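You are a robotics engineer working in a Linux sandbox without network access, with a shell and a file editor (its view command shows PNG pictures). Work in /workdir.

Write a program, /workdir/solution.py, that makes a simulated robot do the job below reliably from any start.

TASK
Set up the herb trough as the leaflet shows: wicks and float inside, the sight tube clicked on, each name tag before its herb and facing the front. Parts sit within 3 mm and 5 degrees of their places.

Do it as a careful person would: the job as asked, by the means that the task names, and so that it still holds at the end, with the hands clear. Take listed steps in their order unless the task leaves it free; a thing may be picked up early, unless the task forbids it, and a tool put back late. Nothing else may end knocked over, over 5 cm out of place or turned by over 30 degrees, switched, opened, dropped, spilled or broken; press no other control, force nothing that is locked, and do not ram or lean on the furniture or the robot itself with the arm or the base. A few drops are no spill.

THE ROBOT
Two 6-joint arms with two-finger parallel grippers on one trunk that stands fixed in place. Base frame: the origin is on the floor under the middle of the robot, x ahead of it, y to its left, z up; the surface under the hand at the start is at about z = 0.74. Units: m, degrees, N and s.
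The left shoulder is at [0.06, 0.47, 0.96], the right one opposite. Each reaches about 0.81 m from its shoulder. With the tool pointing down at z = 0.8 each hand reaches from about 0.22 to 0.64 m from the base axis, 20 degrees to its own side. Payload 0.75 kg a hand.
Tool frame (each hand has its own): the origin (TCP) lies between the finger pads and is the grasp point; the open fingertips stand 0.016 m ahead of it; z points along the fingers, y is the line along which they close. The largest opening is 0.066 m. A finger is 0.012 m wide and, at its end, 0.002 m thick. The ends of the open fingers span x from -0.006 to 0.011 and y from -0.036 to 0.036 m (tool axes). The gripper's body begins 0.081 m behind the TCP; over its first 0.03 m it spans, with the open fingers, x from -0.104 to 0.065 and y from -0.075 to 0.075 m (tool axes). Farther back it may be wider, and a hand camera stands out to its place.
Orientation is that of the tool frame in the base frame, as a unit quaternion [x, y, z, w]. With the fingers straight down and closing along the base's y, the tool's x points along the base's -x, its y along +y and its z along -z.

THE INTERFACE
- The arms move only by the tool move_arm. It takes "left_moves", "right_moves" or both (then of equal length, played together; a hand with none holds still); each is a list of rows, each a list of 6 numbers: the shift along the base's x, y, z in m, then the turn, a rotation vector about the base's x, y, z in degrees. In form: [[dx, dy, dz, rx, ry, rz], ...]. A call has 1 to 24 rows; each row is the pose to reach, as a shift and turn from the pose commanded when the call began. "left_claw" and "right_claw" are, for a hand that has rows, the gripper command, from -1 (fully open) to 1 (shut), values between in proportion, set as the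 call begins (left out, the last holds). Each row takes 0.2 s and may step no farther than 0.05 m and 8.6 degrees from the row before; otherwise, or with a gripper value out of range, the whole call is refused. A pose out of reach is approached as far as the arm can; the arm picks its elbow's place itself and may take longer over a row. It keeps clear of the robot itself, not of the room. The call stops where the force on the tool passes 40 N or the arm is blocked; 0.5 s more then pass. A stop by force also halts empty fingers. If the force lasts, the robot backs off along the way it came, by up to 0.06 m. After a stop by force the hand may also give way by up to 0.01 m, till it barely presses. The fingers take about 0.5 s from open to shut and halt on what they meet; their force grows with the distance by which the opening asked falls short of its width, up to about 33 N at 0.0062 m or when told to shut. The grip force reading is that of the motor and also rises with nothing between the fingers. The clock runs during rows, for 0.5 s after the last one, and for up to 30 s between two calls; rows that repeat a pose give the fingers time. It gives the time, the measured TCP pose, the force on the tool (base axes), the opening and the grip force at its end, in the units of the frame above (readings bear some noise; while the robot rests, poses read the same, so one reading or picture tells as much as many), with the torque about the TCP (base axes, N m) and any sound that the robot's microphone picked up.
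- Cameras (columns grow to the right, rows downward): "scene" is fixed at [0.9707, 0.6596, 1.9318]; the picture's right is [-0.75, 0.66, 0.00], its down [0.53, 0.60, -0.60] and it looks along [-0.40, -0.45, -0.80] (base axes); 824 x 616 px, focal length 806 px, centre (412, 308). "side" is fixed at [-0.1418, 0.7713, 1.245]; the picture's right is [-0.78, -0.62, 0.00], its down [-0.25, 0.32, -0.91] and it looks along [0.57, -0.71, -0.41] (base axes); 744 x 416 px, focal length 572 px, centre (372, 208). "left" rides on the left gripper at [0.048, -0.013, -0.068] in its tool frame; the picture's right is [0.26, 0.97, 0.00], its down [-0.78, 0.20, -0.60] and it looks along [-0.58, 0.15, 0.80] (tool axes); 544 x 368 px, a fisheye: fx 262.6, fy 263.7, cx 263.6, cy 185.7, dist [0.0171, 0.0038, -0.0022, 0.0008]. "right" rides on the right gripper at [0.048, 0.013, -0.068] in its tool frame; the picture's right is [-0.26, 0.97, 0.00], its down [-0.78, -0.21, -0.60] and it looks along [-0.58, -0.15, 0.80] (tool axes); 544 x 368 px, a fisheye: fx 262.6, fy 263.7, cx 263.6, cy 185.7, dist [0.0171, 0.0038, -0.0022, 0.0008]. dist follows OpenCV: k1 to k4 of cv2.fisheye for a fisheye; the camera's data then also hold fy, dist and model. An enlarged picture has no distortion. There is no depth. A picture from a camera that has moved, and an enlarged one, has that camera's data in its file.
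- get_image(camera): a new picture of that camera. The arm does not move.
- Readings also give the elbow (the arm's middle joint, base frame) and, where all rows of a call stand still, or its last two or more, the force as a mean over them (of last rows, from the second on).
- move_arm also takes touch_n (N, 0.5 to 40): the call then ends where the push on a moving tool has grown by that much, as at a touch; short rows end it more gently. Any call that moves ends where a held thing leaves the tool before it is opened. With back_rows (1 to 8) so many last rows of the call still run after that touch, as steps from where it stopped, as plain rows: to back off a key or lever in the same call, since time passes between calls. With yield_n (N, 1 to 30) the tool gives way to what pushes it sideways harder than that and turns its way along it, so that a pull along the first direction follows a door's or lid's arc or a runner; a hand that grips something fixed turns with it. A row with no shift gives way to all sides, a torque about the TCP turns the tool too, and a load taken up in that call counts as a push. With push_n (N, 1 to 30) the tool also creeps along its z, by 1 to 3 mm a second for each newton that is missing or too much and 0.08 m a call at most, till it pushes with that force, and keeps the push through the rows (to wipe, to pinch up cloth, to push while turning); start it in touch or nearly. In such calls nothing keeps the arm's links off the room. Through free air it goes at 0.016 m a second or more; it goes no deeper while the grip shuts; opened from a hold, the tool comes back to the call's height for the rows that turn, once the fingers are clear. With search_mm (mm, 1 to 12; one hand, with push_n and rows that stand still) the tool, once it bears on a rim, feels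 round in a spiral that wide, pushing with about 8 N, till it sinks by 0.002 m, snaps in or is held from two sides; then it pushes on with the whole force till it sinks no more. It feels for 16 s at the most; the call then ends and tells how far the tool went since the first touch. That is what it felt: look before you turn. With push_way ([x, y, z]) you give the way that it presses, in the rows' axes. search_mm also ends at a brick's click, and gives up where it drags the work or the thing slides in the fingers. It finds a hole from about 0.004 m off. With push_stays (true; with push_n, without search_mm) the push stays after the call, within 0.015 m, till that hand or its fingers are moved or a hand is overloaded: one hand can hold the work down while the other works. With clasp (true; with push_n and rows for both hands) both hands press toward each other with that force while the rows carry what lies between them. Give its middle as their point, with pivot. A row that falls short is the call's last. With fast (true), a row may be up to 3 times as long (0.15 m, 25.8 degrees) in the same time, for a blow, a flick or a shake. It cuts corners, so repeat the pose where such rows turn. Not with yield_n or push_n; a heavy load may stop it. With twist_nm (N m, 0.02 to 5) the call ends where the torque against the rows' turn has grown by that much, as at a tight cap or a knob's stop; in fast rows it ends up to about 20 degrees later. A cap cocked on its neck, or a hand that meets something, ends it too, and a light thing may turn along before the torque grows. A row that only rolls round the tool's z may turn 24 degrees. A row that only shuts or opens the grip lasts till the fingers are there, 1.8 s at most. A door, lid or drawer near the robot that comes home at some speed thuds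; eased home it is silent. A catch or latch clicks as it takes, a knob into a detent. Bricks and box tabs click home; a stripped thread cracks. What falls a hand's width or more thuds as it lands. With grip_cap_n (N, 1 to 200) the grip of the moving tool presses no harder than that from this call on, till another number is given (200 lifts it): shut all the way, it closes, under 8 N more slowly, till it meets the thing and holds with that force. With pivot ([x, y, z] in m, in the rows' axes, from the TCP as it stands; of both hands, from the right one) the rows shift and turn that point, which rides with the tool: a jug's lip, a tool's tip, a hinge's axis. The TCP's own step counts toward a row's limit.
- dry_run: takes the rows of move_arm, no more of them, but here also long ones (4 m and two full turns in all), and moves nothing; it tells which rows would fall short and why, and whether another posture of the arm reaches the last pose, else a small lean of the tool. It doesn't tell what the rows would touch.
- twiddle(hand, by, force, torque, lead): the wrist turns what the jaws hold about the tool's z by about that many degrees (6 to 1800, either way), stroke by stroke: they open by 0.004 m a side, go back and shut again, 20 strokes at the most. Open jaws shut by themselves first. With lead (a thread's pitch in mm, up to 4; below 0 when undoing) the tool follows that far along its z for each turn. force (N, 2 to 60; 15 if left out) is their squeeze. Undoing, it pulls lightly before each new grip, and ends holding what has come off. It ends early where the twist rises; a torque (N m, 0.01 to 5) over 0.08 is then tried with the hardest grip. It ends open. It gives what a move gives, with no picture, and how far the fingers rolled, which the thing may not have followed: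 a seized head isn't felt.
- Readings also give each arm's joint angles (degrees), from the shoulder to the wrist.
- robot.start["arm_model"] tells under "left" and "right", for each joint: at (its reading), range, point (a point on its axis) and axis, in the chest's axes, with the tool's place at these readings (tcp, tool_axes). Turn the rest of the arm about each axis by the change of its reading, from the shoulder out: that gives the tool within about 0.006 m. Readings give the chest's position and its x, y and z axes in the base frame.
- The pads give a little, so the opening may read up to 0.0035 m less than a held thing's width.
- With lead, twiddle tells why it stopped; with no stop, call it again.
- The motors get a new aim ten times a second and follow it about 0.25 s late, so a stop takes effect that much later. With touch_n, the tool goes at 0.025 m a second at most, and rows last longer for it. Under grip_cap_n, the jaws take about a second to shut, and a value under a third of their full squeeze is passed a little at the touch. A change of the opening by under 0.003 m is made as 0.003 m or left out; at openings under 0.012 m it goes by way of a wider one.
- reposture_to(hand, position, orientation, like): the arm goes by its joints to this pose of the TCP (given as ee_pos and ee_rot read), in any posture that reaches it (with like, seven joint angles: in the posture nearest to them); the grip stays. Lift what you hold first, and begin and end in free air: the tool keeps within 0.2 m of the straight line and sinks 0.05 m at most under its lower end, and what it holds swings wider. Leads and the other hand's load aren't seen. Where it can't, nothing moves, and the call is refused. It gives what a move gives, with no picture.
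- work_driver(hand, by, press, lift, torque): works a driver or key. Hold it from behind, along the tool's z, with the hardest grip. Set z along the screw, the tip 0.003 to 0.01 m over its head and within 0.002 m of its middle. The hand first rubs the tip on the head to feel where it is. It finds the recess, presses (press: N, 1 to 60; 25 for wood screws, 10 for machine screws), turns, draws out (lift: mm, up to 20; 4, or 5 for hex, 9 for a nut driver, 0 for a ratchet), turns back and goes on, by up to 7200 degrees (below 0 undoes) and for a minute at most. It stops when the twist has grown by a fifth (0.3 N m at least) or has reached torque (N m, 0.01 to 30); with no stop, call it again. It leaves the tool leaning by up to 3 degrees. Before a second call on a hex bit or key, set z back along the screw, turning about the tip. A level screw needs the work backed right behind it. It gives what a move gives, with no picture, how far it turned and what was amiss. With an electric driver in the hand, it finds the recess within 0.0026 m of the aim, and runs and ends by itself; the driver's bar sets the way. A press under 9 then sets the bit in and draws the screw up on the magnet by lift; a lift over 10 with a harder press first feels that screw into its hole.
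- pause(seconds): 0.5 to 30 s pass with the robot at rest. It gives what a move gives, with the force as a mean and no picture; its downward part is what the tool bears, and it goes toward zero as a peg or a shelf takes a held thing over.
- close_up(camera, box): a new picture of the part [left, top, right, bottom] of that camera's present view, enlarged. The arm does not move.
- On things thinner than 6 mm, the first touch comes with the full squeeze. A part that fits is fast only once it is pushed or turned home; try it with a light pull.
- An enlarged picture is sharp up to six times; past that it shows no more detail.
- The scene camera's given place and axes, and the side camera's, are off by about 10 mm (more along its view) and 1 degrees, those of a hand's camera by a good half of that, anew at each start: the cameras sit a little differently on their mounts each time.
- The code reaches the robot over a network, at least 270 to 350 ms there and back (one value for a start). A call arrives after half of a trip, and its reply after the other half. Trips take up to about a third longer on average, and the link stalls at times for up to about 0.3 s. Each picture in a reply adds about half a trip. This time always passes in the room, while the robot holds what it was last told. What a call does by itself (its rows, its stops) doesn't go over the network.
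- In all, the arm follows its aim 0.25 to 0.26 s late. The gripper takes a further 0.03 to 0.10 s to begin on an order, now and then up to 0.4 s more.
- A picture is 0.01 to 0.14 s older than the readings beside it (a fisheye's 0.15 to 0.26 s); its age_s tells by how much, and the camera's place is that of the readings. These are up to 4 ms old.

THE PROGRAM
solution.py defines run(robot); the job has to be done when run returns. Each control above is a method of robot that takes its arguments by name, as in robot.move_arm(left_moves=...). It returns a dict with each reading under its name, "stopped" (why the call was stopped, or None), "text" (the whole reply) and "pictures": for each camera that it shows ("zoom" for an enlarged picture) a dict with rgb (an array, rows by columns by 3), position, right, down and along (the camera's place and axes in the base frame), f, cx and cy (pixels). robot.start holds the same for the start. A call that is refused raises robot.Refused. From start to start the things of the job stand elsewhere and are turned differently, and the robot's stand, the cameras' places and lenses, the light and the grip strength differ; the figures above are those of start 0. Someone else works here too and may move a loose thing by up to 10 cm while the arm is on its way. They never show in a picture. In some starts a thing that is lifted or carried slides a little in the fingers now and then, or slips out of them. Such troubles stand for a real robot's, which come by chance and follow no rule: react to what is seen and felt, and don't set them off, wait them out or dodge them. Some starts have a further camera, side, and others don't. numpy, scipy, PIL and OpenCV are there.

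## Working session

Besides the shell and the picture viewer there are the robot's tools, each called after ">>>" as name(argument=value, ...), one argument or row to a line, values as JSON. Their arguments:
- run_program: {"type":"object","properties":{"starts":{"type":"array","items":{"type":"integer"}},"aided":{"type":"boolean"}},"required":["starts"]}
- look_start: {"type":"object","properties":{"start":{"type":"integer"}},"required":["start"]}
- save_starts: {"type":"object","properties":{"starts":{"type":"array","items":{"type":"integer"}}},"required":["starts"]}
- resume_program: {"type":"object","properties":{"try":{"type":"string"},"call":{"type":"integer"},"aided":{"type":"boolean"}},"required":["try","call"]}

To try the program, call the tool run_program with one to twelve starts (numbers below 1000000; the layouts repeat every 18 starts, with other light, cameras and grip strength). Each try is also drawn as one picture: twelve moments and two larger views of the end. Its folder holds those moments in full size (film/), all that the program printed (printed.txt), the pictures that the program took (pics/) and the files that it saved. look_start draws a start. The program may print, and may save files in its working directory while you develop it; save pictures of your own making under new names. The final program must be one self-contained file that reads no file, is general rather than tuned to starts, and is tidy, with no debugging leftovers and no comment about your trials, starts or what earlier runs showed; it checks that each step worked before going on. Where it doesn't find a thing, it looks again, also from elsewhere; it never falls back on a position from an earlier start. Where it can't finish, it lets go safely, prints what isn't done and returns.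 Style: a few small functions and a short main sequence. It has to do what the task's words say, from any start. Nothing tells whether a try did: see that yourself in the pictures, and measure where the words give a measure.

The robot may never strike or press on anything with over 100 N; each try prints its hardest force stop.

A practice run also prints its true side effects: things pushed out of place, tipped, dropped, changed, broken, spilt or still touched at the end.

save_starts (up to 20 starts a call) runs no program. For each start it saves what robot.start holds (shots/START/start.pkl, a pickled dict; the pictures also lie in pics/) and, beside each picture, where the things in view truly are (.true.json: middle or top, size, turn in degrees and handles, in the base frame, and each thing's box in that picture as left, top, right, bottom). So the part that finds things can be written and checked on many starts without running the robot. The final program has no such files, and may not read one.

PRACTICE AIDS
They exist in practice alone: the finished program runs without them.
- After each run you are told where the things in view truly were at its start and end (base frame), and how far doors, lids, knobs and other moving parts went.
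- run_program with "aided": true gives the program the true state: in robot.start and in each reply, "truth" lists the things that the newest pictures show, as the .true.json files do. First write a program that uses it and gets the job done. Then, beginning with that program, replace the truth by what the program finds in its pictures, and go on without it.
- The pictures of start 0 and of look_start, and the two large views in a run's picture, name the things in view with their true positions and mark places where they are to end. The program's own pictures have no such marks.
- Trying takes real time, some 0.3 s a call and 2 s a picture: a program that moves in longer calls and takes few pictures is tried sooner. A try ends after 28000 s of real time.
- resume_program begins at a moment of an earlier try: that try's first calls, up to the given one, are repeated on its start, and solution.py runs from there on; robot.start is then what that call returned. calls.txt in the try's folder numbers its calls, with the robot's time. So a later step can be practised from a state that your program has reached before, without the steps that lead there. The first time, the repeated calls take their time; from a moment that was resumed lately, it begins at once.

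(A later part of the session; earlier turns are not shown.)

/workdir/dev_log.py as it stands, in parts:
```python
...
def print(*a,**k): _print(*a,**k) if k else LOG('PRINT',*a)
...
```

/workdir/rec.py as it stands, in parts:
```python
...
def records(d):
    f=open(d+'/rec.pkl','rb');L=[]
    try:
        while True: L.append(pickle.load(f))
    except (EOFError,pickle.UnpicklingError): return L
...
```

```bash
cd /workdir; cat src/65_plan.py src/70_bench.py dev_log.py build.py
```

```text
# ---------------------------------------------------------------- planning

Move = collections.namedtuple('Move', 'arm grip start end first_symmetry last_symmetry')


class Place:
    """Where a part can rest: a pose on the table, or one within a host part.

    The part comes straight down from the height of lift, and meets a narrow opening at the height of each gate.
    """

    def __init__(self, offset, host=None, gates=(0.0,), lift=0.03):
        self.offset, self.host, self.gates, self.lift = offset, host, gates, lift

    @property
    def pose(self):
        return self.host.pose @ self.offset if self.host else self.offset

    def holds(self, part):
        local = inv(self.pose) @ part.pose @ part.symmetries
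        step = difference(shift(part.middle), local[local.trace(0, 1, 2).argmax()] @ shift(part.middle))
        DEBUG('holds', part, step)
        return norm(step[:2]) < 3 * MM and abs(step[2]) < 4 * MM and norm(step[3:5]) < part.play and abs(step[5]) < 6 * DEG


def carried(tools, points):
    """Where points of the tool's frame are for each of several tool poses."""
    return points @ tools[..., :3, :3].swapaxes(-1, -2) + tools[..., None, :3, 3]


def withdrawn(tools, distance):
    """Tool poses raised as steeply as it goes without the fingers brushing what lies between them."""
    closing = tools[..., :3, 1]
    return shift(distance * unit(Z - closing * closing[..., 2:])) @ tools


def posture_cost(arm, tools, lift):
    """How awkward each tool pose is to reach and to rise from; infinite where the arm cannot."""
    costs = np.full(tools.shape[:-2], np.inf)
    likely = (tools[..., 2, 2] < -0.45) & (norm(tools[..., :3, 3] - Chain.HAND * tools[..., :3, 2] - arm.shoulder) < 0.61)
    tools = tools[likely]
    cost = 0.8 * (1 + tools[:, 2, 2]) + abs(tools[:, 2, 1])
    cost += sum(0.6 * np.exp(-(((tools - old) * [2, 2, 2, 12]) ** 2).sum((1, 2))) for old in arm.tried)
    for distance in (0, lift):
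        joints = arm.chain.joints(withdrawn(tools, distance))
        spare = np.minimum(joints - Chain.LIMITS[0], Chain.LIMITS[1] - joints).min(1)
        folded = joints[:, 4] + 25 * DEG * np.maximum(-np.cos(joints[:, 5]), 0) > 127 * DEG
        straight = np.maximum(([50, 25] - joints[:, [2, 4]] / DEG) / [13, 25], 0)
        cost += np.where((spare < 0) | folded, np.inf, 0.2 * np.maximum(1 - spare / (12 * DEG), 0) ** 2 + norm(straight) ** 2)
    costs[likely] = cost
    return costs


def nearness_cost(hand, distances):
    """How risky it is that the points of a hand come that near to something; infinite where it is too near."""
    share = (distances / np.clip((16 * MM - hand[:, 2]) / 8, MM, 10 * MM)).min(-1)
    return np.where(share < 0.45, np.inf, 0.5 * np.maximum(1.8 - share, 0) ** 2)


def hand_sweep(arm, grip, tools, lift):
    """The points of the open hand at each tool pose and on the way up from it."""
    return np.array([carried(withdrawn(tools, distance), hand_points(arm.side, grip.opening)) for distance in (0, lift / 2, lift)])


def plan_moves(part, holds, start, stops, goals, others, clutter):
    """The cost and the moves of the best way to one of the goals, with the part set down at some stops if need be."""
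    places = [start, *stops, *goals]
    turned = np.array([part.symmetries @ grip.tool for _, grip in holds])

    @functools.cache
    def stance_cost(*up):
        hands, floor = [hand_points(arm.side, grip.width) for arm, grip in holds], (part.skin @ up).min()
        return np.array([0.5 + grip.cost / 2 + nearness_cost(hand, carried(tools, hand) @ up - floor)
                         for (_, grip), tools, hand in zip(holds, turned, hands)])

    costs = np.array([stance_cost(*place.pose[2, :3].round(3)) for place in places])
    for (k, place), arm in itertools.product(enumerate(places), {arm for arm, _ in holds}):
        usable = np.isfinite(costs[k]) & [[holder is arm] for holder, _ in holds]
        costs[k, usable] += posture_cost(arm, place.pose @ turned[usable], place.lift)
    least, checked = costs.min(2), set()
    while True:
        total, chain = cheapest_chain(least, len(goals))
        unchecked = {(k, h) for first, h, last in chain for k in (first, last)} - checked
        if not unchecked:
            return total, [Move(*holds[h], places[first], places[last], *part.symmetries[costs[[first, last], h].argmin(1)])
                           for first, h, last in chain]
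        for k, h in unchecked:
            (arm, grip), usable = holds[h], np.isfinite(costs[k, h])
            points = hand_sweep(arm, grip, places[k].pose @ turned[h, usable], places[k].lift)
            costs[k, h, usable] += nearness_cost(hand_points(arm.side, grip.opening), clearance(points, others, clutter, 0.02).min(0))
            least[k, h] = costs[k, h].min()
        checked |= unchecked


def cheapest_chain(costs, goals):
    """Given the cost of each hold (columns) at each place (rows, goals last), the best chain of (place, hold, next place)."""
    totals, chains = np.r_[0, np.full(len(costs) - 1, np.inf)], [[]] * len(costs)
    for _ in range(4):
        taking = totals[:, None] + costs
        leaving = taking.min(0) + costs
        starts, holds, new = taking.argmin(0), leaving.argmin(1), leaving.min(1)
        chains = [chains[starts[h]] + [(starts[h], h, k)] if new[k] < totals[k] else chains[k] for k, h in enumerate(holds)]
        totals = np.minimum(totals, new)
    best = totals[-goals:].argmin() - goals
    return totals[best], chains[best]


def plan_path(arm, start, end, points, parts, clutter):
    """Joint angles that lead the given points of the tool's frame to the end, no higher than it takes to stay clear."""

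    def raised(joints, height, inward):
        tool = arm.chain.tool(joints)
        way = Z + inward * unit((arm.shoulder - tool[:3, 3]) * [1, 1, 0])
        return np.clip(arm.chain.joints(shift(height * way) @ tool), *Chain.LIMITS) if height else joints

    heights = sorted(itertools.product((0, 0.04, 0.08, 0.13, 0.2), repeat=2), key=sum)
    best, best_merit = None, -np.inf
    for detour, (first, second), inward in itertools.product(([], [arm.posture(*REST)]), heights, (0.2, 0.8)):
        path = [start, raised(start, first, inward), *detour, raised(end, second, inward), end]
        steps = np.concatenate([np.linspace(a, b, 2 + int(abs((b - a) * [1, 1, 1, 0.5, 0.5, 0.3]).max() / 0.05))
                                for a, b in zip(path, path[1:])])
        swept = carried(arm.chain.tool(steps), points)
        free = np.minimum(clearance(swept, parts, clutter), swept[..., 2] - BOARD - 0.008)
        wanted = np.minimum(0.03, np.minimum(*[free[k] + 0.1 * norm(swept - swept[k]) for k in (0, -1)]))
        merit = ((free - wanted) / np.maximum(wanted, 4 * MM)).min()
        if merit > best_merit + 0.05:
            best, best_merit = path[1:], merit
        if merit > -0.25:
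            break
    if best_merit < -0.9:
        raise Failed(f'no free way was found for the {arm.name} arm')
    return best


def resting_places(part, others, clutter):
    """Free places on the table where the part may be set down."""
    stances = [np.eye(4)] + [spin @ part.stances[-1] for spin in SPINS[::3] if abs(part.pose[2, 2]) < 0.7]
    places = []
    for stance in stances:
        stance = shift(apply(stance, part.middle) * [-1, -1, 0]) @ stance
        poses = shift(clutter.bare_spots) @ stance
        free = clearance(carried(poses, part.skin[::3]), others, clutter).min(1) > 0.025
        spots = clutter.bare_spots[free & (clutter.bare_spots[:, 0] < 0.7)]
        for region, spacing in ((abs(spots[:, 1]) < 0.2, 0.025), (abs(spots[:, 1]) >= 0.2, 0.06)):
            if region.any():
                chosen = spread_out(spots[region], spacing if stance is stances[0] else 2.5 * spacing)
                places += [Place(shift(spot) @ stance) for spot in chosen]
    return places


def viewpoints(part, arms, others, clutter, count):
    """Arms and tool poses from which a hand camera sees the part well, from different sides."""
    middle, points = apply(part.pose, part.middle), apply(part.pose, part.skin[::1 + len(part.skin) // 30])
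    headings, leans, distances = grid(np.arange(0, 360, 30) * DEG, np.arange(-30, 46, 15) * DEG, [0.09, 0.15, 0.24]).T
    tools = shift(middle) @ turn('z', headings) @ turn('y', np.pi - leans)
    tools = tools @ shift((distances[:, None] + 0.5 * part.radius) * [0.12, 0, -1])
    options = []
    for arm in arms:
        costs = posture_cost(arm, tools, 0) + 4 * distances
        usable = np.isfinite(costs)
        if usable.any():
            usable[usable] = clearance(carried(tools[usable], hand_points(arm.side, WIDEST)), [part, *others], clutter).min(1) > 0.025
        for tool, cost in zip(tools[usable], costs[usable]):
            eye = apply(tool, arm.mount[:3, 3])
            options.append((in_sight(eye, points, others).mean() ** 2 / (1 + cost) + 0.01, unit(eye - middle), arm, tool))
    chosen = []
    while options and len(chosen) < count:
        _, way, *choice = max(options, key=lambda option: option[0])
        chosen.append(choice)
        options = [(merit * min(norm(other - way) / 0.7, 1), other, *rest) for merit, other, *rest in options]
    return sorted(chosen, key=lambda choice: (choice[0].tool[2, 3], choice[0].chain.joints(choice[1])[5]))


# ---------------------------------------------------------------- knowing where things are

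class Bench:
    """Both arms, the parts and the clutter between which they move."""

    def __init__(self, robot):
        self.arms = [Arm(robot, 'left'), Arm(robot, 'right')]
        self.trough, self.deck, self.float, self.tube = Trough(), Deck(), Float(), Tube()
        self.pots, self.tags, self.wicks = list(map(Pot, HERBS)), list(map(Tag, HERBS)), [Wick() for _ in HERBS]
        self.parts = [self.trough, self.deck, *self.pots, *self.tags, self.float, self.tube, *self.wicks]
        self.assembly = {self.trough: np.eye(4)}  # the parts that are in place, and their poses on the trough
        self.doubtful, self.views, self.clutter = set(), [], None
        self.surveys, self.pulled = 0, 0.0

    @property
    def host(self):
        """The part by which the trough is best seen and held at present."""
        return self.deck if self.deck in self.assembly else self.trough

    def others(self, *parts):
        return [other for other in self.parts if other not in parts and other.pose is not None]

    def survey(self):
        """Looks over the whole table with both hands, each time from other places, and finds the parts that are missing."""
        self.views = []
        for arm in self.arms:
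            self.park(arm)
        for arm in self.arms:
            for posture in np.add(SURVEY, np.multiply([0, -0.02, 0.005, 12, 0], self.surveys % 3)):
                if not self.surveys or arm.chain.allows(arm.posture(*posture)):
                    arm.glide([arm.posture(*posture)])
                    self.views.append(arm.look())
            arm.glide([arm.posture(*REST)])
        self.surveys += 1
        if self.clutter is None:
            calibrate(self.arms, self.views)
        for part in self.others(*self.assembly):
            if self.follow(part, self.views) < 0.7:
                part.pose = None
        for part in self.parts:
            if part.pose is None and self.search(part) < 0.85 or part.pose is not None and not part.upright:
                self.doubtful.add(part)
        self.clutter = Clutter(self.views, self.others())
        DEBUG('bench', self)

    def inspect(self, part):
        """Takes pictures of the part from close by and from several sides."""
        views = []
        for arm, tool in viewpoints(part, self.arms, self.others(part), self.clutter, 3):
            with contextlib.suppress(Failed):
                self.go(arm, arm.chain.joints(tool), WIDEST)
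                views.append(arm.look())
        self.views += views
        if self.host.pose is not None:
            self.follow(self.host, views)
        return views

    def search(self, part, to_beat=LIKELY):
        """Looks for a better pose of the part in all views that were taken since the last thing was moved."""
        others, supports, before = self.others(part), [TABLE, BOARD + MM] + [BOARD + 8 * MM] * (part is self.deck), part.pose
        if self.deck in others and part.radius < 0.1:
            supports.append(self.deck.pose[2, 3] + 15 * MM)
        if part is self.deck and self.float in self.assembly:
            supports.append(TABLE + 0.065)
        if part is self.host:
            others, supports = self.others(*self.assembly), [TABLE + self.assembly[part][2, 3]]
        share = find(part, self.views, others, supports)
        DEBUG('find', part, share)
        if share <= to_beat:
            part.pose = before
            return 0.0
        self.note(part, self.views)
        return share

    def follow(self, part, views, freedom=None):
        """Corrects a resting part's pose; returns how much of its outline the views confirm."""
        before = part.pose
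        chosen = best_views(part, views, self.others(part)) if len(views) > 4 else views
        if freedom is None:
            freedom = slack(1.5, 0.3, 0.2 if part.upright else 1, 0.08 / part.radius)
        share = track(part, chosen, self.others(part), freedom)
        DEBUG('confirm', part, share, difference(before, part.pose), chosen)
        if share:
            self.note(part, views)
        return share

    def note(self, part, views=()):
        """Draws the conclusions from a part's new pose."""
        if part in self.tags:
            face_lettering(part, views, self.others(part))
        if part is self.host:
            origin = part.pose @ inv(self.assembly[part])
            for member, offset in self.assembly.items():
                member.pose = origin @ offset

    def confirm(self, part, view):
        if not self.follow(part, [view]) and len(outline(part, view, self.others(part))[0]) > 15:
            self.doubtful.add(part)
            raise Failed(f'the {part.name} is not where it was expected')

    def examine(self, part):
        """Makes sure of a part's pose from close by, and forgets it if the part is not to be seen thereabouts."""
        for enough in (0.75, 0.7, 0.65):
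            share = self.follow(part, self.inspect(part), loose_slack(part))
            if share > enough:
                return
            if not self.search(part, max(share + 0.05, LIKELY)) and not share:
                break
        part.pose = None

    def update(self, needed):
        """Clears up all doubts about where things are; looks everywhere for one that is gone or needed."""
        for surveys in itertools.count():
            known = self.others()
            for part in known:
                if part in self.doubtful:
                    self.examine(part)
            self.doubtful.clear()
            missing = [part for part in [needed, self.host, *known * (surveys == 0)] if part.pose is None]
            if not missing:
                return
            if surveys == 3:
                raise Hopeless(f'the {missing[0].name} was not found')
            self.survey()

    def check_hold(self, arm, view):
        """Measures how the part sits in the fingers."""
        part = arm.load
        before = part.pose = view.tool @ arm.hold
        axes = view.tool[:3, :3].T
        steps = np.block([[axes, 0 * axes], [np.cross(axes, part.pose[:3, 3] - apply(view.tool, PAD)), axes]])
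        share = track(part, [view], self.others(part), np.diag([1.5 * MM, 0.5 * MM, 1.5 * MM, DEG, 3 * DEG, DEG]) @ steps)
        DEBUG('hold', part, share, difference(inv(view.tool) @ before, inv(view.tool) @ part.pose), [view])
        arm.hold = inv(view.tool) @ part.pose

    def go(self, arm, joints, gap=None):
        """Takes an arm to a posture by a free way, with the other one at rest; the fingers may open wider on the way."""
        if abs(joints - arm.posture(*REST)).max() > 0:
            self.park(self.arms[arm is self.arms[0]])
            arm.tried.append(arm.chain.tool(joints))
        points = hand_points(arm.side, max(arm.gap, gap or 0))
        if arm.load:
            points = np.r_[points, apply(arm.hold, arm.load.skin)]
        path = plan_path(arm, arm.joints, joints, points, self.others(arm.load), self.clutter)
        arm.glide(path, gap=gap if gap and gap > arm.gap else None)

    def park(self, arm):
        if self.clutter is None:
            arm.glide([arm.posture(*REST)], gap=WIDEST)
        elif abs(arm.joints - arm.posture(*REST)).max() > 0.1 or arm.gap < 0.9 * WIDEST:
            self.go(arm, arm.posture(*REST), WIDEST)
import sys,os,pickle,time; sys.path.insert(0,'/workdir')
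from rec import Rec
exec(open('/workdir/draw.py').read())
_D={}
def WRAP(robot):
    _D['r']=robot if type(robot).__name__ in('Replay','Fake') else Rec(robot);_D['f']=open('log.txt','w');os.makedirs('dbg',exist_ok=True);return _D['r']
def _s(d): return '(%s|%s)'%(' '.join('%.1f'%x for x in d[:3]/MM),' '.join('%.1f'%x for x in d[3:]/DEG))
def LOG(*a): print('#%d %.0fs'%(_D['r'].n,_D['r'].t),*a,file=_D['f'],flush=True)
def DEBUG(kind,*a):
    r=_D['r']
    if r.n>950 or getattr(r,'pics',0)>270: raise KeyboardInterrupt
    if kind=='find': LOG(kind,a[0].name,'%.2f'%a[1],None if a[0].pose is None else (apply(a[0].pose,a[0].middle).round(3).tolist(),'' if a[0].upright else 'lying'))
    elif kind=='start': _D['b']=a[0]
    elif kind=='bench': pickle.dump([(x.chain.__dict__,x.mount,x.read_mount) for x in a[0].arms],open('cal.pkl','wb'))
    elif kind in('confirm','hold'):
        p,sh,d,V=a;LOG(' ',kind,p.name,len(V),'%.2f'%sh,_s(d))
        if V: cv2.imwrite('dbg/%03d_%s_%s.jpg'%(r.n,kind,p.name.replace(' ','')),np.hstack([cv2.resize(overlay(p,v,_D['b'].others(p)),(544,544)) if len(V)<5 else show(p,v,_D['b'].others(p),250) for v in V])[...,::-1])
    elif kind=='grip': LOG(' ',kind,'gap %.1f'%(a[1].gap/MM),a[1].reading[a[1].name+'_grip_force'])
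    elif kind=='holds':
        if norm(a[1][:3])<.02: LOG(' ',kind,a[0].name,_s(a[1]))
    elif kind=='lower': _D.setdefault('low',[]).append('%.1f'%(a[0]/MM))
    elif kind=='feel': LOG('  feel',*[l for l in a[0].reading['text'].split('\n') if 'first touch' in l or 'stopped' in l or 'slid' in l])
    elif kind in('above','down','at'):
        p,arm,G,f=a;_D['floor']=G@arm.hold if kind!='at' else np.eye(4);t=arm.reading['text'];LOG(' ',kind,_s(difference(G@shift(f),arm.tool@shift(f))),np.round(arm.reading[arm.name+'_contact_force'],0),*[l for l in t.split('\n') if 'heard' in l.lower()],*_D.pop('low',[]))
    elif kind=='plan':
        p,c,m=a;LOG(kind,p.name,'%.1f'%c,*['%s w%d %s>%s %s'%(arm.name[0],g.width/MM,*['l%d/e%d'%(np.arccos(min(1,-T[2,2]))/DEG*np.sign(-T[2,0]),arm.chain.joints(T)[2]/DEG) for T in(p0.pose@s0@g.tool,pl.pose@s1@g.tool)],pl.pose[:3,3].round(3).tolist()) for arm,g,p0,pl,s0,s1 in m],'cpu %.0f'%time.process_time())
    elif kind!='cand': LOG(kind,*a)
_run=run;_print=print
def print(*a,**k): _print(*a,**k) if k else LOG('PRINT',*a)
def run(robot):
    import traceback
    try: _run(robot)
    except (Exception,KeyboardInterrupt) as e: LOG('CRASH',traceback.format_exc());_print('CRASH',repr(e))
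    T=[l.split('PRINT')[1].strip()[:150] for l in open('log.txt') if 'PRINT' in l];_print(dict(collections.Counter(T)))
import glob,sys
s=''.join(open(f).read() for f in sorted(glob.glob('/workdir/src/[0-9]*.py')))
for d in sys.argv[1:]: s+='\n\n'+open(d).read()
open('/workdir/solution.py','w').write(s);compile(s,'solution.py','exec');print(s.count('\n'),'lines')
```

```bash
cd /workdir; for s in 24 28 32; do echo == $s; grep -n -B7 "trough was missed" runs/015_start$s/log.txt | head -20 | cut -c1-170; done; ls -la --time-style=full-iso runs/015_start*/log.txt | awk '{print $7,$9}'; stat -c %y solution.py
```

```text
== 24
40-#106 215s   holds wick (-0.0 -0.4 0.2|-0.0 0.1 -0.3)
41-#106 215s plan wick inf cpu 38
42-#106 215s room [inf, 2.8, 3.3, 5.3] 0.03 []
43-#106 215s plan trough 1.0 r w9 l9/e56>l9/e65 [0.467, -0.03, 0.742] cpu 40
44-#108 222s   confirm trough 1 0.85 (0.1 -0.1 0.0|-0.2 0.0 0.1)
45-#115 232s   at (-0.1 -0.4 1.1|-0.1 0.0 -0.1) [-10. -10.   2.]
46-#116 234s   grip gap 10.8 29.1
47:#116 234s PRINT Trying again: the trough was missed.
--
51-#135 283s   confirm wick 3 0.91 (0.1 0.1 0.1|0.4 -0.2 0.7)
52-#135 283s plan wick inf cpu 42
53-#135 283s room [5.3, 2.8, 3.4, 5.3] 0.03 []
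54-#135 283s plan trough 1.0 r w9 l-9/e58>l-9/e67 [0.467, -0.03, 0.741] cpu 44
55-#138 295s   confirm trough 1 0.85 (-0.4 -0.1 -0.2|0.0 -0.0 0.1)
56-#143 303s   at (0.1 -0.4 -0.4|-0.0 -0.1 -0.0) [10. 10. -2.]
57-#144 305s   grip gap 10.8 29.7
58:#144 305s PRINT Trying again: the trough was missed.
--
62-#162 352s   confirm wick 3 0.85 (0.1 0.2 0.3|-0.5 -0.2 0.1)
63-#162 352s plan wick inf cpu 46
== 28
46-#112 223s   holds wick (0.6 0.1 0.4|-0.0 0.0 -0.1)
47-#112 223s plan wick inf cpu 37
48-#112 223s room [inf, 4.2, 4.0, 5.4] 0.045 []
49-#112 223s plan trough 1.1 r w9 l19/e60>l19/e72 [0.449, -0.007, 0.742] cpu 41
50-#115 238s   confirm trough 1 0.82 (-0.1 0.5 -0.0|0.1 0.1 -0.0)
51-#121 248s   at (-0.3 -0.5 -0.6|-0.4 -0.0 0.2) [-7. -7.  0.]
52-#122 249s   grip gap 10.8 23.1
53:#122 249s PRINT Trying again: the trough was missed.
--
57-#141 298s   confirm wick 3 0.85 (0.0 0.2 0.6|0.0 -0.0 -0.2)
58-#141 298s plan wick inf cpu 44
59-#141 298s room [inf, 4.2, 4.0, 5.4] 0.045 []
60-#141 298s plan trough 1.1 r w9 l-9/e49>l-9/e63 [0.45, -0.007, 0.741] cpu 48
61-#144 312s   confirm trough 1 0.71 (-0.5 -0.1 -0.2|0.1 0.0 -0.0)
62-#148 319s   at (1.0 0.3 0.7|0.3 -0.3 0.0) [1. 2. 2.]
63-#149 321s   grip gap 10.8 22.7
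64:#149 321s PRINT Trying again: the trough was missed.
--
71-#175 393s   confirm wick 3 0.84 (-0.1 0.0 -0.2|-0.2 0.2 1.0)
72-#175 393s plan wick inf cpu 55
== 32
33-#103 230s   holds wick (0.2 0.5 0.4|-0.1 0.0 0.0)
34-#103 230s plan wick inf cpu 38
35-#103 230s room [inf, 4.7, 4.6, 6.3] 0.045 []
36-#103 230s plan trough 1.0 r w9 l0/e67>l0/e79 [0.458, -0.1, 0.741] cpu 42
37-#105 240s   confirm trough 1 0.89 (0.8 -0.4 -0.8|0.0 0.3 0.3)
38-#112 250s   at (0.1 0.3 1.3|0.0 0.0 0.0) [-3. -3. -1.]
39-#113 252s   grip gap 10.9 32.8
40:#113 252s PRINT Trying again: the trough was missed.
--
44-#132 302s   confirm wick 3 0.92 (0.1 -0.4 0.2|-0.1 -0.1 -0.6)
45-#132 302s plan wick inf cpu 44
46-#132 302s room [inf, 4.8, 4.6, 6.3] 0.045 []
47-#132 302s plan trough 1.0 r w9 l0/e66>l0/e78 [0.459, -0.101, 0.741] cpu 48
48-#134 311s   confirm trough 1 0.84 (-1.0 -0.9 0.1|-0.3 0.2 -0.2)
49-#139 319s   at (-0.1 0.6 -0.7|0.3 -0.1 -0.1) [2. 1. 3.]
50-#140 321s   grip gap 10.9 33.0
51:#140 321s PRINT Trying again: the trough was missed.
--
55-#159 372s   confirm wick 3 0.82 (0.1 0.7 0.3|0.0 -0.2 0.1)
56-#159 372s plan wick inf cpu 50
17:17:09.945039831 runs/015_start19/log.txt
17:16:07.573099575 runs/015_start20/log.txt
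17:08:09.973020095 runs/015_start21/log.txt
17:31:03.201070285 runs/015_start23/log.txt
17:14:29.453033965 runs/015_start24/log.txt
17:19:29.769044941 runs/015_start27/log.txt
17:23:28.925053682 runs/015_start28/log.txt
17:15:52.269036992 runs/015_start29/log.txt
17:19:42.733045415 runs/015_start31/log.txt
17:22:34.741994588 runs/015_start32/log.txt
17:26:22.573060029 runs/015_start33/log.txt
17:28:33.141137395 runs/015_start35/log.txt
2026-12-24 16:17:21.898295161 +0000
```

```bash
cd /workdir; grep -n -A75 "plan deck" runs/015_start27/log.txt | head -110 | cut -c1-190; cat tr.py
```

```text
109:#220 456s plan deck 1.9 l w31 l35/e96>l35/e53 [0.556, -0.003, 0.798] cpu 42
110-#223 464s   confirm deck 1 0.98 (0.8 -0.1 0.0|0.1 -0.0 0.1)
111-#232 477s   at (-0.5 -1.1 0.4|0.3 -0.0 -0.0) [-6.  3.  3.]
112-#233 479s   grip gap 30.1 32.7
113-#235 481s   hold deck 1 0.83 (0.8 0.1 1.6|-0.6 -2.5 1.8)
114-#236 486s PRINT Trying again: the deck slipped from the fingers.
115-#246 508s   confirm trough 3 0.00 (0.0 0.0 0.0|0.0 0.0 0.0)
116-#246 508s   confirm deck 3 0.00 (0.0 0.0 0.0|0.0 0.0 0.0)
117-#246 508s find deck 0.97 ([0.566, 0.185, 0.758], '')
118-#252 527s   confirm trough 3 0.00 (0.0 0.0 0.0|0.0 0.0 0.0)
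119-#252 527s   confirm deck 3 0.98 (0.0 0.0 0.1|0.0 0.2 0.2)
120:#252 527s plan deck 3.0 l w31 l-28/e73>l-30/e48 [0.556, -0.003, 0.798] cpu 48
121-#254 531s   confirm deck 1 0.98 (0.1 0.0 -0.2|-0.1 -0.1 -0.1)
122-#261 542s   at (-1.1 -1.1 -0.5|-0.1 0.5 -0.0) [ 7. -5. -2.]
123-#262 544s   grip gap 28.2 32.5
124-#264 546s   hold deck 1 0.99 (-0.3 0.2 -2.6|-2.2 -4.2 -1.7)
125-#265 550s PRINT Trying again: the deck slipped from the fingers.
126-#276 577s   confirm trough 3 0.00 (0.0 0.0 0.0|0.0 0.0 0.0)
127-#276 577s   confirm deck 3 0.00 (0.0 0.0 0.0|0.0 0.0 0.0)
128-#276 577s find deck 0.99 ([0.528, 0.197, 0.76], '')
129-#283 598s   confirm trough 3 0.00 (0.0 0.0 0.0|0.0 0.0 0.0)
130-#283 598s   confirm deck 3 0.99 (0.1 0.1 -0.6|-0.0 0.1 0.0)
131:#283 598s plan deck 3.0 l w31 l31/e76>l30/e46 [0.556, -0.003, 0.798] cpu 55
132-#286 608s   confirm deck 1 0.98 (0.3 -0.1 -0.1|-0.1 0.0 0.1)
133-#295 621s   at (-0.2 0.1 -0.4|-0.2 0.3 0.0) [ 2.  0. -4.]
134-#296 622s   grip gap 29.4 33.4
135-#298 624s   hold deck 1 0.95 (0.3 -0.3 -0.6|0.3 -0.9 0.1)
136-#300 631s   hold deck 1 0.88 (0.0 -0.0 0.2|-0.1 -0.3 -0.0)
137-#302 633s   hold deck 1 0.90 (0.0 -0.0 0.0|0.0 0.0 -0.0)
138-#310 644s   above (1.7 -0.8 41.2|-0.0 -0.1 0.3) [-9.  8. -3.]
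139-#316 652s   down (3.0 0.4 13.9|-0.1 -0.9 0.3) [ 4. -4.  3.] 0.1 -2.0 -1.3 0.5 1.2 1.8
140-#319 655s   above (-0.3 0.5 12.6|-0.0 0.1 0.2) [-5.  5. -3.]
141-#321 658s   down (2.1 -0.7 11.8|-0.1 -1.0 -0.4) [ 1. -2.  5.] 3.0 6.8
142-#322 675s   feel the left tool went since the first touch: [-0.0056, 0.0017, 0.0016]
143-#322 675s   down (-0.5 0.7 14.7|-0.7 -2.2 0.6) [-1.  3.  8.]
144-#323 692s   feel the left tool went since the first touch: [-0.0061, 0.0007, 0.0012]
145-#323 692s   down (-13.6 2.2 15.4|-0.5 -2.5 -2.7) [11. -7.  8.]
146-#324 694s PRINT Trying again: the deck slipped from the fingers.
147-#335 724s   confirm trough 3 0.00 (0.0 0.0 0.0|0.0 0.0 0.0)
148-#335 724s   confirm deck 3 0.00 (0.0 0.0 0.0|0.0 0.0 0.0)
149-#335 724s find deck 0.50 None
150-#384 818s PRINT Trying again: the right arm was stopped: out of reach.
151-#443 925s   confirm basil pot 6 0.98 (-0.2 -2.3 0.1|0.1 0.0 -0.2)
152-#443 925s   confirm chives pot 6 0.92 (0.2 -0.0 0.0|0.1 -0.0 0.1)
153-#443 925s   confirm sage pot 4 0.91 (0.2 0.1 0.0|0.0 -0.0 0.2)
154-#443 925s   confirm basil tag 6 0.99 (-0.3 -2.6 0.1|0.0 0.0 0.2)
155-#443 925s text basil tag -1 0.54 0.16
156-#443 925s text basil tag -1 0.55 0.25
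157-#443 925s text basil tag -1 0.69 0.26
158-#443 925s   confirm chives tag 6 0.94 (-0.1 -2.4 -0.0|0.0 0.0 -0.3)
159-#443 925s   confirm sage tag 6 0.97 (-0.2 -2.8 -0.0|0.0 0.0 0.2)
160-#443 925s   confirm sight tube 6 0.00 (0.0 0.0 0.0|0.0 0.0 0.0)
161-#443 925s find deck 0.50 None
162-#443 925s find sight tube 0.83 ([0.634, 0.254, 0.76], 'lying')
163-#449 952s   confirm trough 3 0.00 (0.0 0.0 0.0|0.0 0.0 0.0)
164-#449 952s   confirm sight tube 3 0.99 (0.2 -0.1 -0.3|-0.6 -3.1 0.0)
165-#500 1044s   confirm basil pot 6 0.98 (-0.1 -0.1 -0.0|0.1 0.0 -0.2)
166-#500 1044s   confirm chives pot 6 0.91 (-0.2 0.0 0.1|0.0 -0.1 -0.1)
167-#500 1044s   confirm sage pot 5 0.89 (0.1 -0.1 -0.2|0.0 0.0 -0.2)
168-#500 1044s   confirm basil tag 6 0.99 (-0.0 -0.1 -0.0|0.0 -0.0 -0.0)
169-#500 1044s text basil tag -1 0.51 0.18
170-#500 1044s text basil tag -1 0.7 0.32
171-#500 1044s   confirm chives tag 6 0.89 (0.1 -0.4 -0.3|-0.0 0.1 0.2)
172-#500 1044s   confirm sage tag 6 0.98 (0.0 0.0 -0.1|-0.0 0.0 -0.5)
173-#500 1044s   confirm sight tube 6 0.90 (-0.1 -0.0 0.1|0.3 -0.2 0.4)
174-#500 1044s find deck 0.50 None
175-#507 1069s   confirm trough 3 0.00 (0.0 0.0 0.0|0.0 0.0 0.0)
176-#507 1069s   confirm sight tube 3 0.96 (0.1 0.2 0.1|-0.7 0.3 -0.4)
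177-#567 1181s   confirm basil pot 6 0.98 (0.0 0.0 -0.1|0.0 0.0 0.3)
178-#567 1181s   confirm chives pot 6 0.92 (0.1 0.2 0.0|0.0 0.0 -0.0)
179-#567 1181s   confirm sage pot 4 0.87 (0.1 0.2 0.3|-0.0 0.0 0.2)
180-#567 1181s   confirm basil tag 6 0.99 (-0.1 0.0 -0.0|-0.0 0.0 -0.1)
181-#567 1181s text basil tag -1 0.57 0.17
182-#567 1181s text basil tag -1 0.64 0.31
183-#567 1181s text basil tag -1 0.65 0.25
184-#567 1181s   confirm chives tag 6 0.88 (-0.1 0.4 -0.1|-0.0 0.0 0.1)
185-#567 1181s text chives tag -1 0.54 0.15
186-#567 1181s   confirm sage tag 6 0.95 (-0.1 0.6 0.0|-0.0 0.1 0.5)
187-#567 1181s   confirm sight tube 6 0.89 (-0.2 -0.1 0.1|0.2 -0.1 -0.1)
188-#567 1181s find deck 0.50 None
189-#574 1211s   confirm trough 3 0.00 (0.0 0.0 0.0|0.0 0.0 0.0)
190-#574 1211s   confirm sight tube 3 0.98 (-0.1 0.3 0.4|0.0 0.4 -0.3)
191-#577 1216s PRINT Given up: the deck was not found. Not in place: deck, basil pot, chives pot, sage pot, basil tag, chives tag, sage tag, sight tube
import sys
from rec import records
L=records(sys.argv[1]);last={}
for n in range(int(sys.argv[2]),min(len(L),int(sys.argv[3]))):
    for name in sys.argv[4:]:
        t=[(x['centre'],x.get('yaw'),x.get('tilt')) for x in L[n][2].get('truth') or [] if x['name'].endswith(name)]
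        if t and t!=last.get(name): print(n,name,*t);last[name]=t
```

```bash
cd /workdir; python3 tr.py runs/015_start27 200 340 trough deck tube float | cut -c1-150; sed -n 95,109p runs/015_start27/log.txt | cut -c1-150
```

```text
200 trough ([0.555, 0.003, 0.777], -92.0, 0)
200 deck ([0.505, 0.355, 0.768], 0.0, 0)
200 tube ([0.625, 0.225, 0.774], 90.0, 0)
200 float ([0.572, -0.115, 0.817], -28.0, 0)
201 float ([0.574, -0.115, 0.805], -29.0, 1)
202 float ([0.573, -0.115, 0.804], -28.0, 1)
203 float ([0.574, -0.115, 0.804], -28.0, 1)
205 float ([0.573, -0.115, 0.803], -28.0, 1)
206 float ([0.574, -0.115, 0.803], -29.0, 1)
208 trough ([0.554, 0.003, 0.777], -92.0, 0)
208 float ([0.573, -0.115, 0.789], -30.0, 2)
209 trough ([0.556, 0.004, 0.777], -92.0, 0)
209 float ([0.576, -0.114, 0.794], -30.0, 2)
210 float ([0.575, -0.115, 0.789], -32.0, 0)
233 deck ([0.506, 0.355, 0.768], 0.0, 0)
234 deck ([0.506, 0.354, 0.797], -1.0, 2)
236 trough ([0.524, -0.052, 0.777], -89.0, 0)
236 deck ([0.563, 0.192, 0.759], -38.0, 3)
236 tube ([0.637, 0.262, 0.76], 164.0, 90)
236 float ([0.548, -0.17, 0.789], -31.0, 0)
262 deck ([0.563, 0.193, 0.76], -37.0, 6)
263 deck ([0.562, 0.192, 0.784], -37.0, 7)
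265 deck ([0.525, 0.203, 0.76], -23.0, 3)
296 deck ([0.525, 0.201, 0.76], -23.0, 3)
296 tube ([0.631, 0.261, 0.76], 164.0, 90)
297 deck ([0.523, 0.202, 0.784], -24.0, 4)
299 deck ([0.557, -0.001, 0.859], -92.0, 1)
301 deck ([0.557, 0.0, 0.859], -91.0, 1)
302 deck ([0.558, 0.0, 0.859], -91.0, 1)
303 deck ([0.557, 0.0, 0.85], -91.0, 1)
304 deck ([0.557, 0.002, 0.843], -91.0, 1)
305 deck ([0.557, 0.003, 0.844], -91.0, 1)
306 deck ([0.557, 0.003, 0.846], -92.0, 1)
307 deck ([0.556, 0.004, 0.846], -91.0, 1)
308 deck ([0.557, 0.003, 0.847], -92.0, 1)
309 deck ([0.556, 0.003, 0.848], -92.0, 1)
310 deck ([0.557, 0.003, 0.851], -91.0, 1)
311 deck ([0.558, 0.004, 0.846], -92.0, 1)
312 deck ([0.557, 0.005, 0.839], -92.0, 1)
313 deck ([0.557, 0.005, 0.835], -91.0, 1)
314 deck ([0.558, 0.004, 0.832], -91.0, 1)
315 deck ([0.558, 0.004, 0.828], -91.0, 1)
316 deck ([0.558, 0.004, 0.823], -92.0, 3)
317 deck ([0.555, 0.003, 0.824], -92.0, 5)
318 deck ([0.556, 0.002, 0.823], -92.0, 7)
319 deck ([0.555, 0.004, 0.823], -91.0, 8)
320 deck ([0.556, 0.003, 0.822], -92.0, 8)
321 deck ([0.557, 0.003, 0.822], -92.0, 8)
322 trough ([0.518, -0.051, 0.777], -90.0, 0)
322 deck ([0.552, 0.004, 0.822], -91.0, 8)
322 float ([0.542, -0.169, 0.789], -32.0, 0)
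323 trough ([0.507, -0.049, 0.777], -89.0, 0)
323 deck ([0.541, 0.006, 0.823], -95.0, 9)
323 float ([0.531, -0.167, 0.789], -32.0, 0)
324 deck ([0.528, -0.01, 0.825], -93.0, 17)
#208 427s   down (3.0 4.1 -0.6|1.7 -1.5 -0.2) [1. 0. 2.]
#212 433s   confirm trough 1 0.76 (1.5 0.4 0.0|-0.0 0.1 0.2)
#212 433s   confirm float 1 0.95 (-0.3 0.3 -0.1|0.0 -0.0 0.0)
#212 433s   holds float (-0.3 -0.3 -0.1|0.0 0.0 0.0)
#212 433s   holds float (-0.3 -0.3 -0.1|0.0 0.0 0.0)
#220 456s   confirm trough 3 0.70 (-0.3 0.1 -0.6|0.3 -0.2 0.3)
#220 456s   confirm wick 3 0.98 (-0.7 0.3 0.2|0.7 1.4 -0.2)
#220 456s   holds wick (-0.1 0.3 0.4|-1.4 0.6 -0.5)
#220 456s   confirm wick 3 0.98 (-0.1 -0.1 0.2|-0.8 0.3 0.4)
#220 456s   holds wick (-0.1 -0.3 0.4|-0.3 -0.7 0.1)
#220 456s   confirm wick 3 0.97 (-0.2 -0.2 -0.0|-1.1 0.2 -0.7)
#220 456s   holds wick (0.1 0.1 0.2|-0.2 -1.0 -0.5)
#220 456s   confirm float 3 0.92 (-0.4 0.0 0.3|0.1 0.4 -0.2)
#220 456s   holds float (-0.3 -0.4 0.2|-0.4 0.1 -0.1)
#220 456s plan deck 1.9 l w31 l35/e96>l35/e53 [0.556, -0.003, 0.798] cpu 42
```

View /workdir/runs/015_start27/film.png

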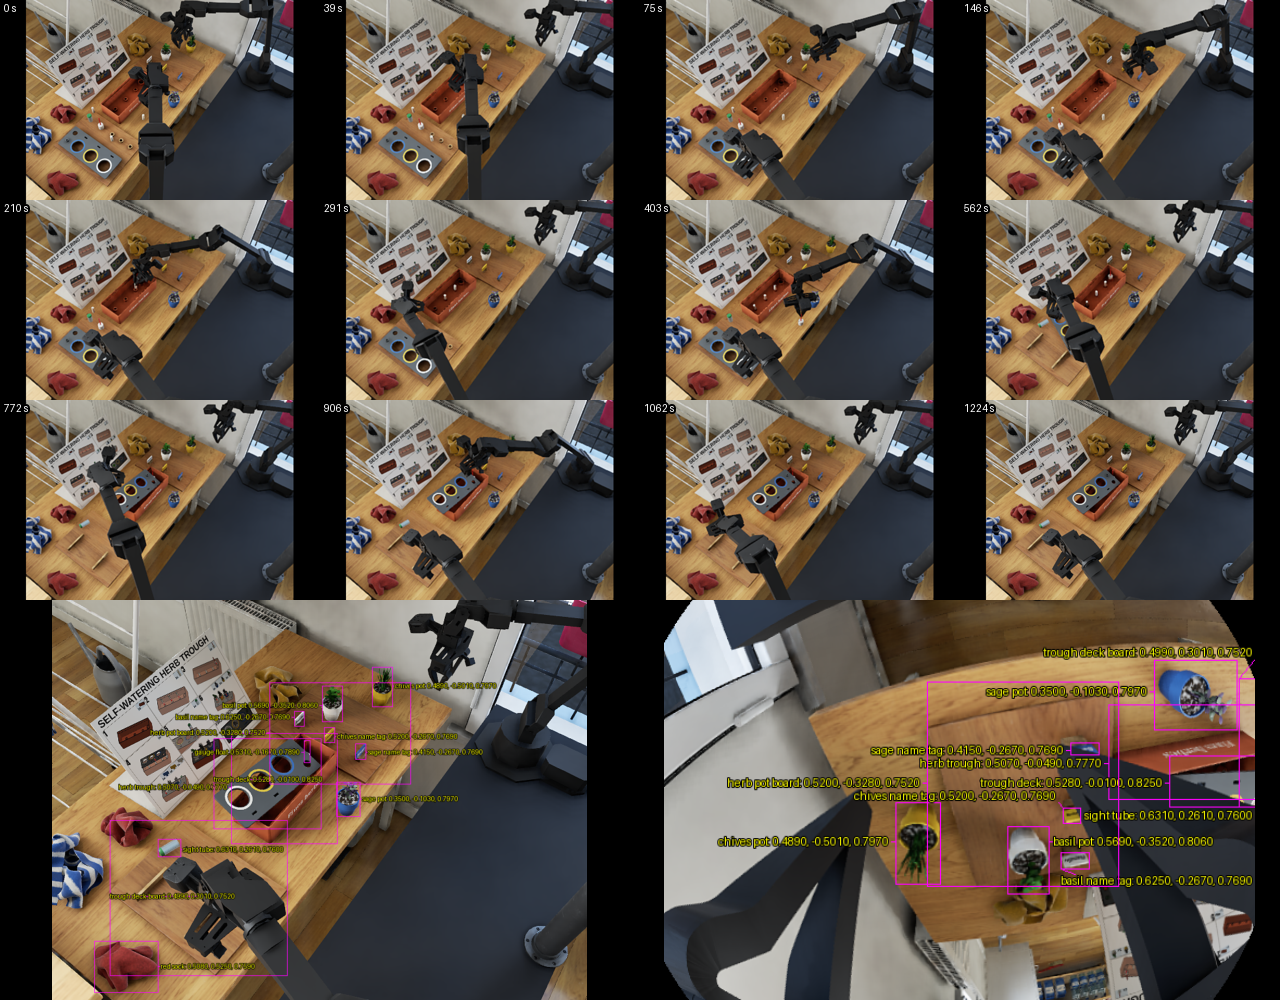

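```bash
cd /workdir; cat replay.py rec.py; python3 - <<'E'
from rec import records
import numpy as np
L=records('runs/015_start27')
for n in (234,236,263,265):
    print(n,L[n][0],{k:(np.round(v,3).tolist() if k.endswith('moves') else v) for k,v in L[n][1].items()})
    print([l for l in L[n][2]['text'].split('\n') if not l.startswith(('right','chest'))][:12])
E
```

```text
# dev only: replays a recorded run through its own solution.py up to call N; leaves the globals in G
import sys,os,pickle
os.environ['OPENBLAS_NUM_THREADS']='1'
sys.path.insert(0,'/workdir')
from rec import Replay,End
def replay(d,n,hook=None):
    d=os.path.abspath(d);G={'__name__':'sol'};exec(compile(open(d+'/solution.py').read(),d+'/solution.py','exec'),G)
    R=Replay(d);R.L=R.L[:n+1];o='/tmp/replay_'+d.split('/')[-1];os.makedirs(o,exist_ok=True);os.chdir(o)
    def cal(arms,V):
        for a,(c,m,rm) in zip(arms,pickle.load(open(d+'/cal.pkl','rb'))): a.chain=G['Chain'](a.shoulder);a.chain.__dict__=c;a.mount=m;a.read_mount=rm
        for v in V: v.locate()
    G['calibrate']=cal
    if hook: hook(G)
    try: G['run'](R)
    except End: pass
    os.chdir('/workdir');return G
# dev only: records every call of a run so that it can be replayed offline
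import pickle,time,glob,cv2,numpy as np
class Rec:
    def __init__(s,robot):
        s._r=robot;s.start=robot.start;s.Refused=robot.Refused;s.f=open('rec.pkl','wb');s.n=0;s.pics=0;s.put('start',{},robot.start);s.t=0
    def put(s,name,k,r):
        r=dict(r);r['pictures']={c:{**p,'rgb':cv2.imencode('.png',p['rgb'],[cv2.IMWRITE_PNG_COMPRESSION,1])[1] if name=='start' else None} for c,p in r.get('pictures',{}).items()}
        pickle.dump((name,k,r),s.f);s.f.flush()
    def __getattr__(s,name):
        def call(**k):
            r=getattr(s._r,name)(**k);s.n+=1;s.pics+=name=='close_up';s.put(name,k,r);s.t=r.get('time_s',s.t);s.last=r;return r
        return call
def records(d):
    f=open(d+'/rec.pkl','rb');L=[]
    try:
        while True: L.append(pickle.load(f))
    except (EOFError,pickle.UnpicklingError): return L
class End(BaseException): pass
class Replay:
    class Refused(Exception): pass
    def __init__(s,d):
        s.d=d;s.L=records(d);s.n=s.pics=0;s.start=s.L[0][2];s.t=0
        s.files=dict(zip([n for n,e in enumerate(s.L) if e[0]=='close_up'],sorted(glob.glob(d+'/pics/*_zoom.png'),key=lambda f:int(f.split('/')[-1].split('_')[0]))))
        for p in s.start['pictures'].values(): p['rgb']=cv2.imdecode(p['rgb'],1)
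    def get(s,n):
        r=dict(s.L[n][2]);r['pictures']={c:{**p,'rgb':cv2.imread(s.files[n])[...,::-1].copy()} for c,p in r['pictures'].items()};return r
    def __getattr__(s,name):
        def call(**k):
            s.n+=1
            if s.n>=len(s.L) or s.L[s.n][0]!=name: raise End(s.n)
            r=s.get(s.n);s.t=r.get('time_s',s.t);s.last=r;return r
        return call
234 move_arm {'left_moves': [[-0.004, -0.001, 0.017, 0.218, -0.076, 0.023], [-0.005, -0.001, 0.024, 0.211, -0.076, 0.006], [0.002, -0.005, 0.035, -0.34, -1.08, -0.011], [0.002, -0.005, 0.042, -0.347, -1.08, -0.029], [0.002, -0.005, 0.042, -0.347, -1.08, -0.029]]}
['time_s: 481.2', 'left_ee_pos: [0.4465, 0.3669, 0.8158]', 'left_ee_rot: [0.673, -0.671, -0.226, -0.214]', 'left_contact_force: [-0.1, -0.3, -6.5]', 'left_moment: [0.01, -0.08, 0.04]', 'left_finger_gap: 0.0296', 'left_grip_force: 32.7', 'left_joint angles: [29.6, 34.9, 0.0, 95.7, -32.0, 73.0, 135.8]', 'left_elbow: [0.252, 0.3609, 1.1719]', "left joints allow a turn about the tool's z of: [310.0, -40.0]"]
236 move_arm {'left_moves': [[-0.011, 0.003, 0.024, 0.727, 1.161, -0.334], [-0.016, 0.004, 0.05, 0.731, 1.169, -0.392], [-0.023, 0.006, 0.075, 0.66, 1.237, -0.444], [-0.001, -0.017, 0.064, -1.477, 2.096, -6.893], [0.015, -0.037, 0.061, -3.264, 2.687, -13.193], [0.029, -0.057, 0.058, -4.799, 3.141, -19.59], [0.043, -0.079, 0.055, -6.076, 3.459, -26.071], [0.056, -0.1, 0.053, -7.087, 3.641, -32.619], [0.068, -0.122, 0.052, -7.824, 3.687, -39.219], [0.078, -0.144, 0.051, -8.277, 3.598, -45.856], [0.088, -0.167, 0.05, -8.44, 3.373, -52.514], [0.097, -0.19, 0.05, -8.302, 3.013, -59.177], [0.105, -0.212, 0.05, -7.853, 2.516, -65.825], [0.111, -0.235, 0.051, -7.085, 1.883, -72.442], [0.116, -0.258, 0.052, -5.986, 1.113, -79.007], [0.12, -0.281, 0.054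, -4.546, 0.205, -85.499], [0.123, -0.303, 0.055, -2.754, -0.84, -91.896], [0.123, -0.303, 0.055, -2.754, -0.84, -91.896], [0.123, -0.303, 0.055, -2.754, -0.84, -91.896]]}
['time_s: 485.7', 'left_ee_pos: [0.5452, 0.1836, 0.8714]', 'left_ee_rot: [-0.285, 0.931, 0.057, 0.22]', 'left_contact_force: [-1.1, 0.9, -0.3]', 'left_moment: [0.0, -0.02, -0.03]', 'left_finger_gap: 0.0', 'left_grip_force: 25.8', 'left_joint angles: [39.1, 41.5, 0.0, 66.9, -27.4, 65.0, 83.4]', 'left_elbow: [0.2489, 0.3172, 1.1449]', "left joints allow a turn about the tool's z of: [250.0, -90.0]", 'stopped in row 12 (left hand): the held thing left the tool; the commanded pose is now the measured one']
263 move_arm {'left_moves': [[0.001, -0.003, 0.012, -0.182, 0.721, 0.001], [0.001, -0.003, 0.019, -0.167, 0.701, 0.011], [0.002, -0.004, 0.026, -0.147, 0.675, 0.023], [0.002, -0.004, 0.034, -0.132, 0.655, 0.034], [0.002, -0.004, 0.034, -0.132, 0.655, 0.034]]}
['time_s: 545.5', 'left_ee_pos: [0.5202, 0.2365, 0.798]', 'left_ee_rot: [0.874, 0.42, 0.195, -0.147]', 'left_contact_force: [-0.4, 0.6, -5.1]', 'left_moment: [0.02, -0.1, 0.07]', 'left_finger_gap: 0.0281', 'left_grip_force: 32.5', 'left_joint angles: [37.3, 47.5, 0.0, 71.4, -30.0, 69.3, -78.6]', 'left_elbow: [0.2677, 0.3122, 1.1189]', "left joints allow a turn about the tool's z of: [90.0, -250.0]"]
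265 move_arm {'left_moves': [[-0.011, 0.003, 0.022, 1.281, 1.914, -0.196], [-0.016, 0.006, 0.054, 1.389, 1.823, -0.137], [-0.022, 0.01, 0.086, 1.428, 1.812, -0.088], [-0.031, 0.015, 0.116, 1.399, 1.88, -0.056], [-0.011, -0.011, 0.107, 0.898, 0.785, -7.403], [0.0, -0.034, 0.101, 0.631, 0.319, -14.301], [0.01, -0.057, 0.095, 0.601, -0.336, -21.196], [0.019, -0.081, 0.089, 0.812, -1.181, -28.073], [0.027, -0.105, 0.083, 1.265, -2.216, -34.915], [0.033, -0.128, 0.077, 1.964, -3.441, -41.706], [0.038, -0.152, 0.072, 2.914, -4.859, -48.43], [0.042, -0.175, 0.067, 4.119, -6.468, -55.07], [0.042, -0.175, 0.067, 4.119, -6.468, -55.07], [0.042, -0.175, 0.067, 4.119, -6.468, -55.07]]}
['time_s: 550.4', 'left_ee_pos: [0.5021, 0.2419, 0.9162]', 'left_ee_rot: [0.88, 0.407, 0.19, -0.156]', 'left_contact_force: [2.0, -2.1, 0.6]', 'left_moment: [0.09, 0.02, 0.02]', 'left_finger_gap: 0.0', 'left_grip_force: 23.8', 'left_joint angles: [38.1, 34.8, 0.0, 70.8, -28.2, 82.1, -86.4]', 'left_elbow: [0.2329, 0.334, 1.172]', "left joints allow a turn about the tool's z of: [80.0, -260.0]", 'stopped in row 5 (left hand): the held thing left the tool; the commanded pose is now the measured one']
```

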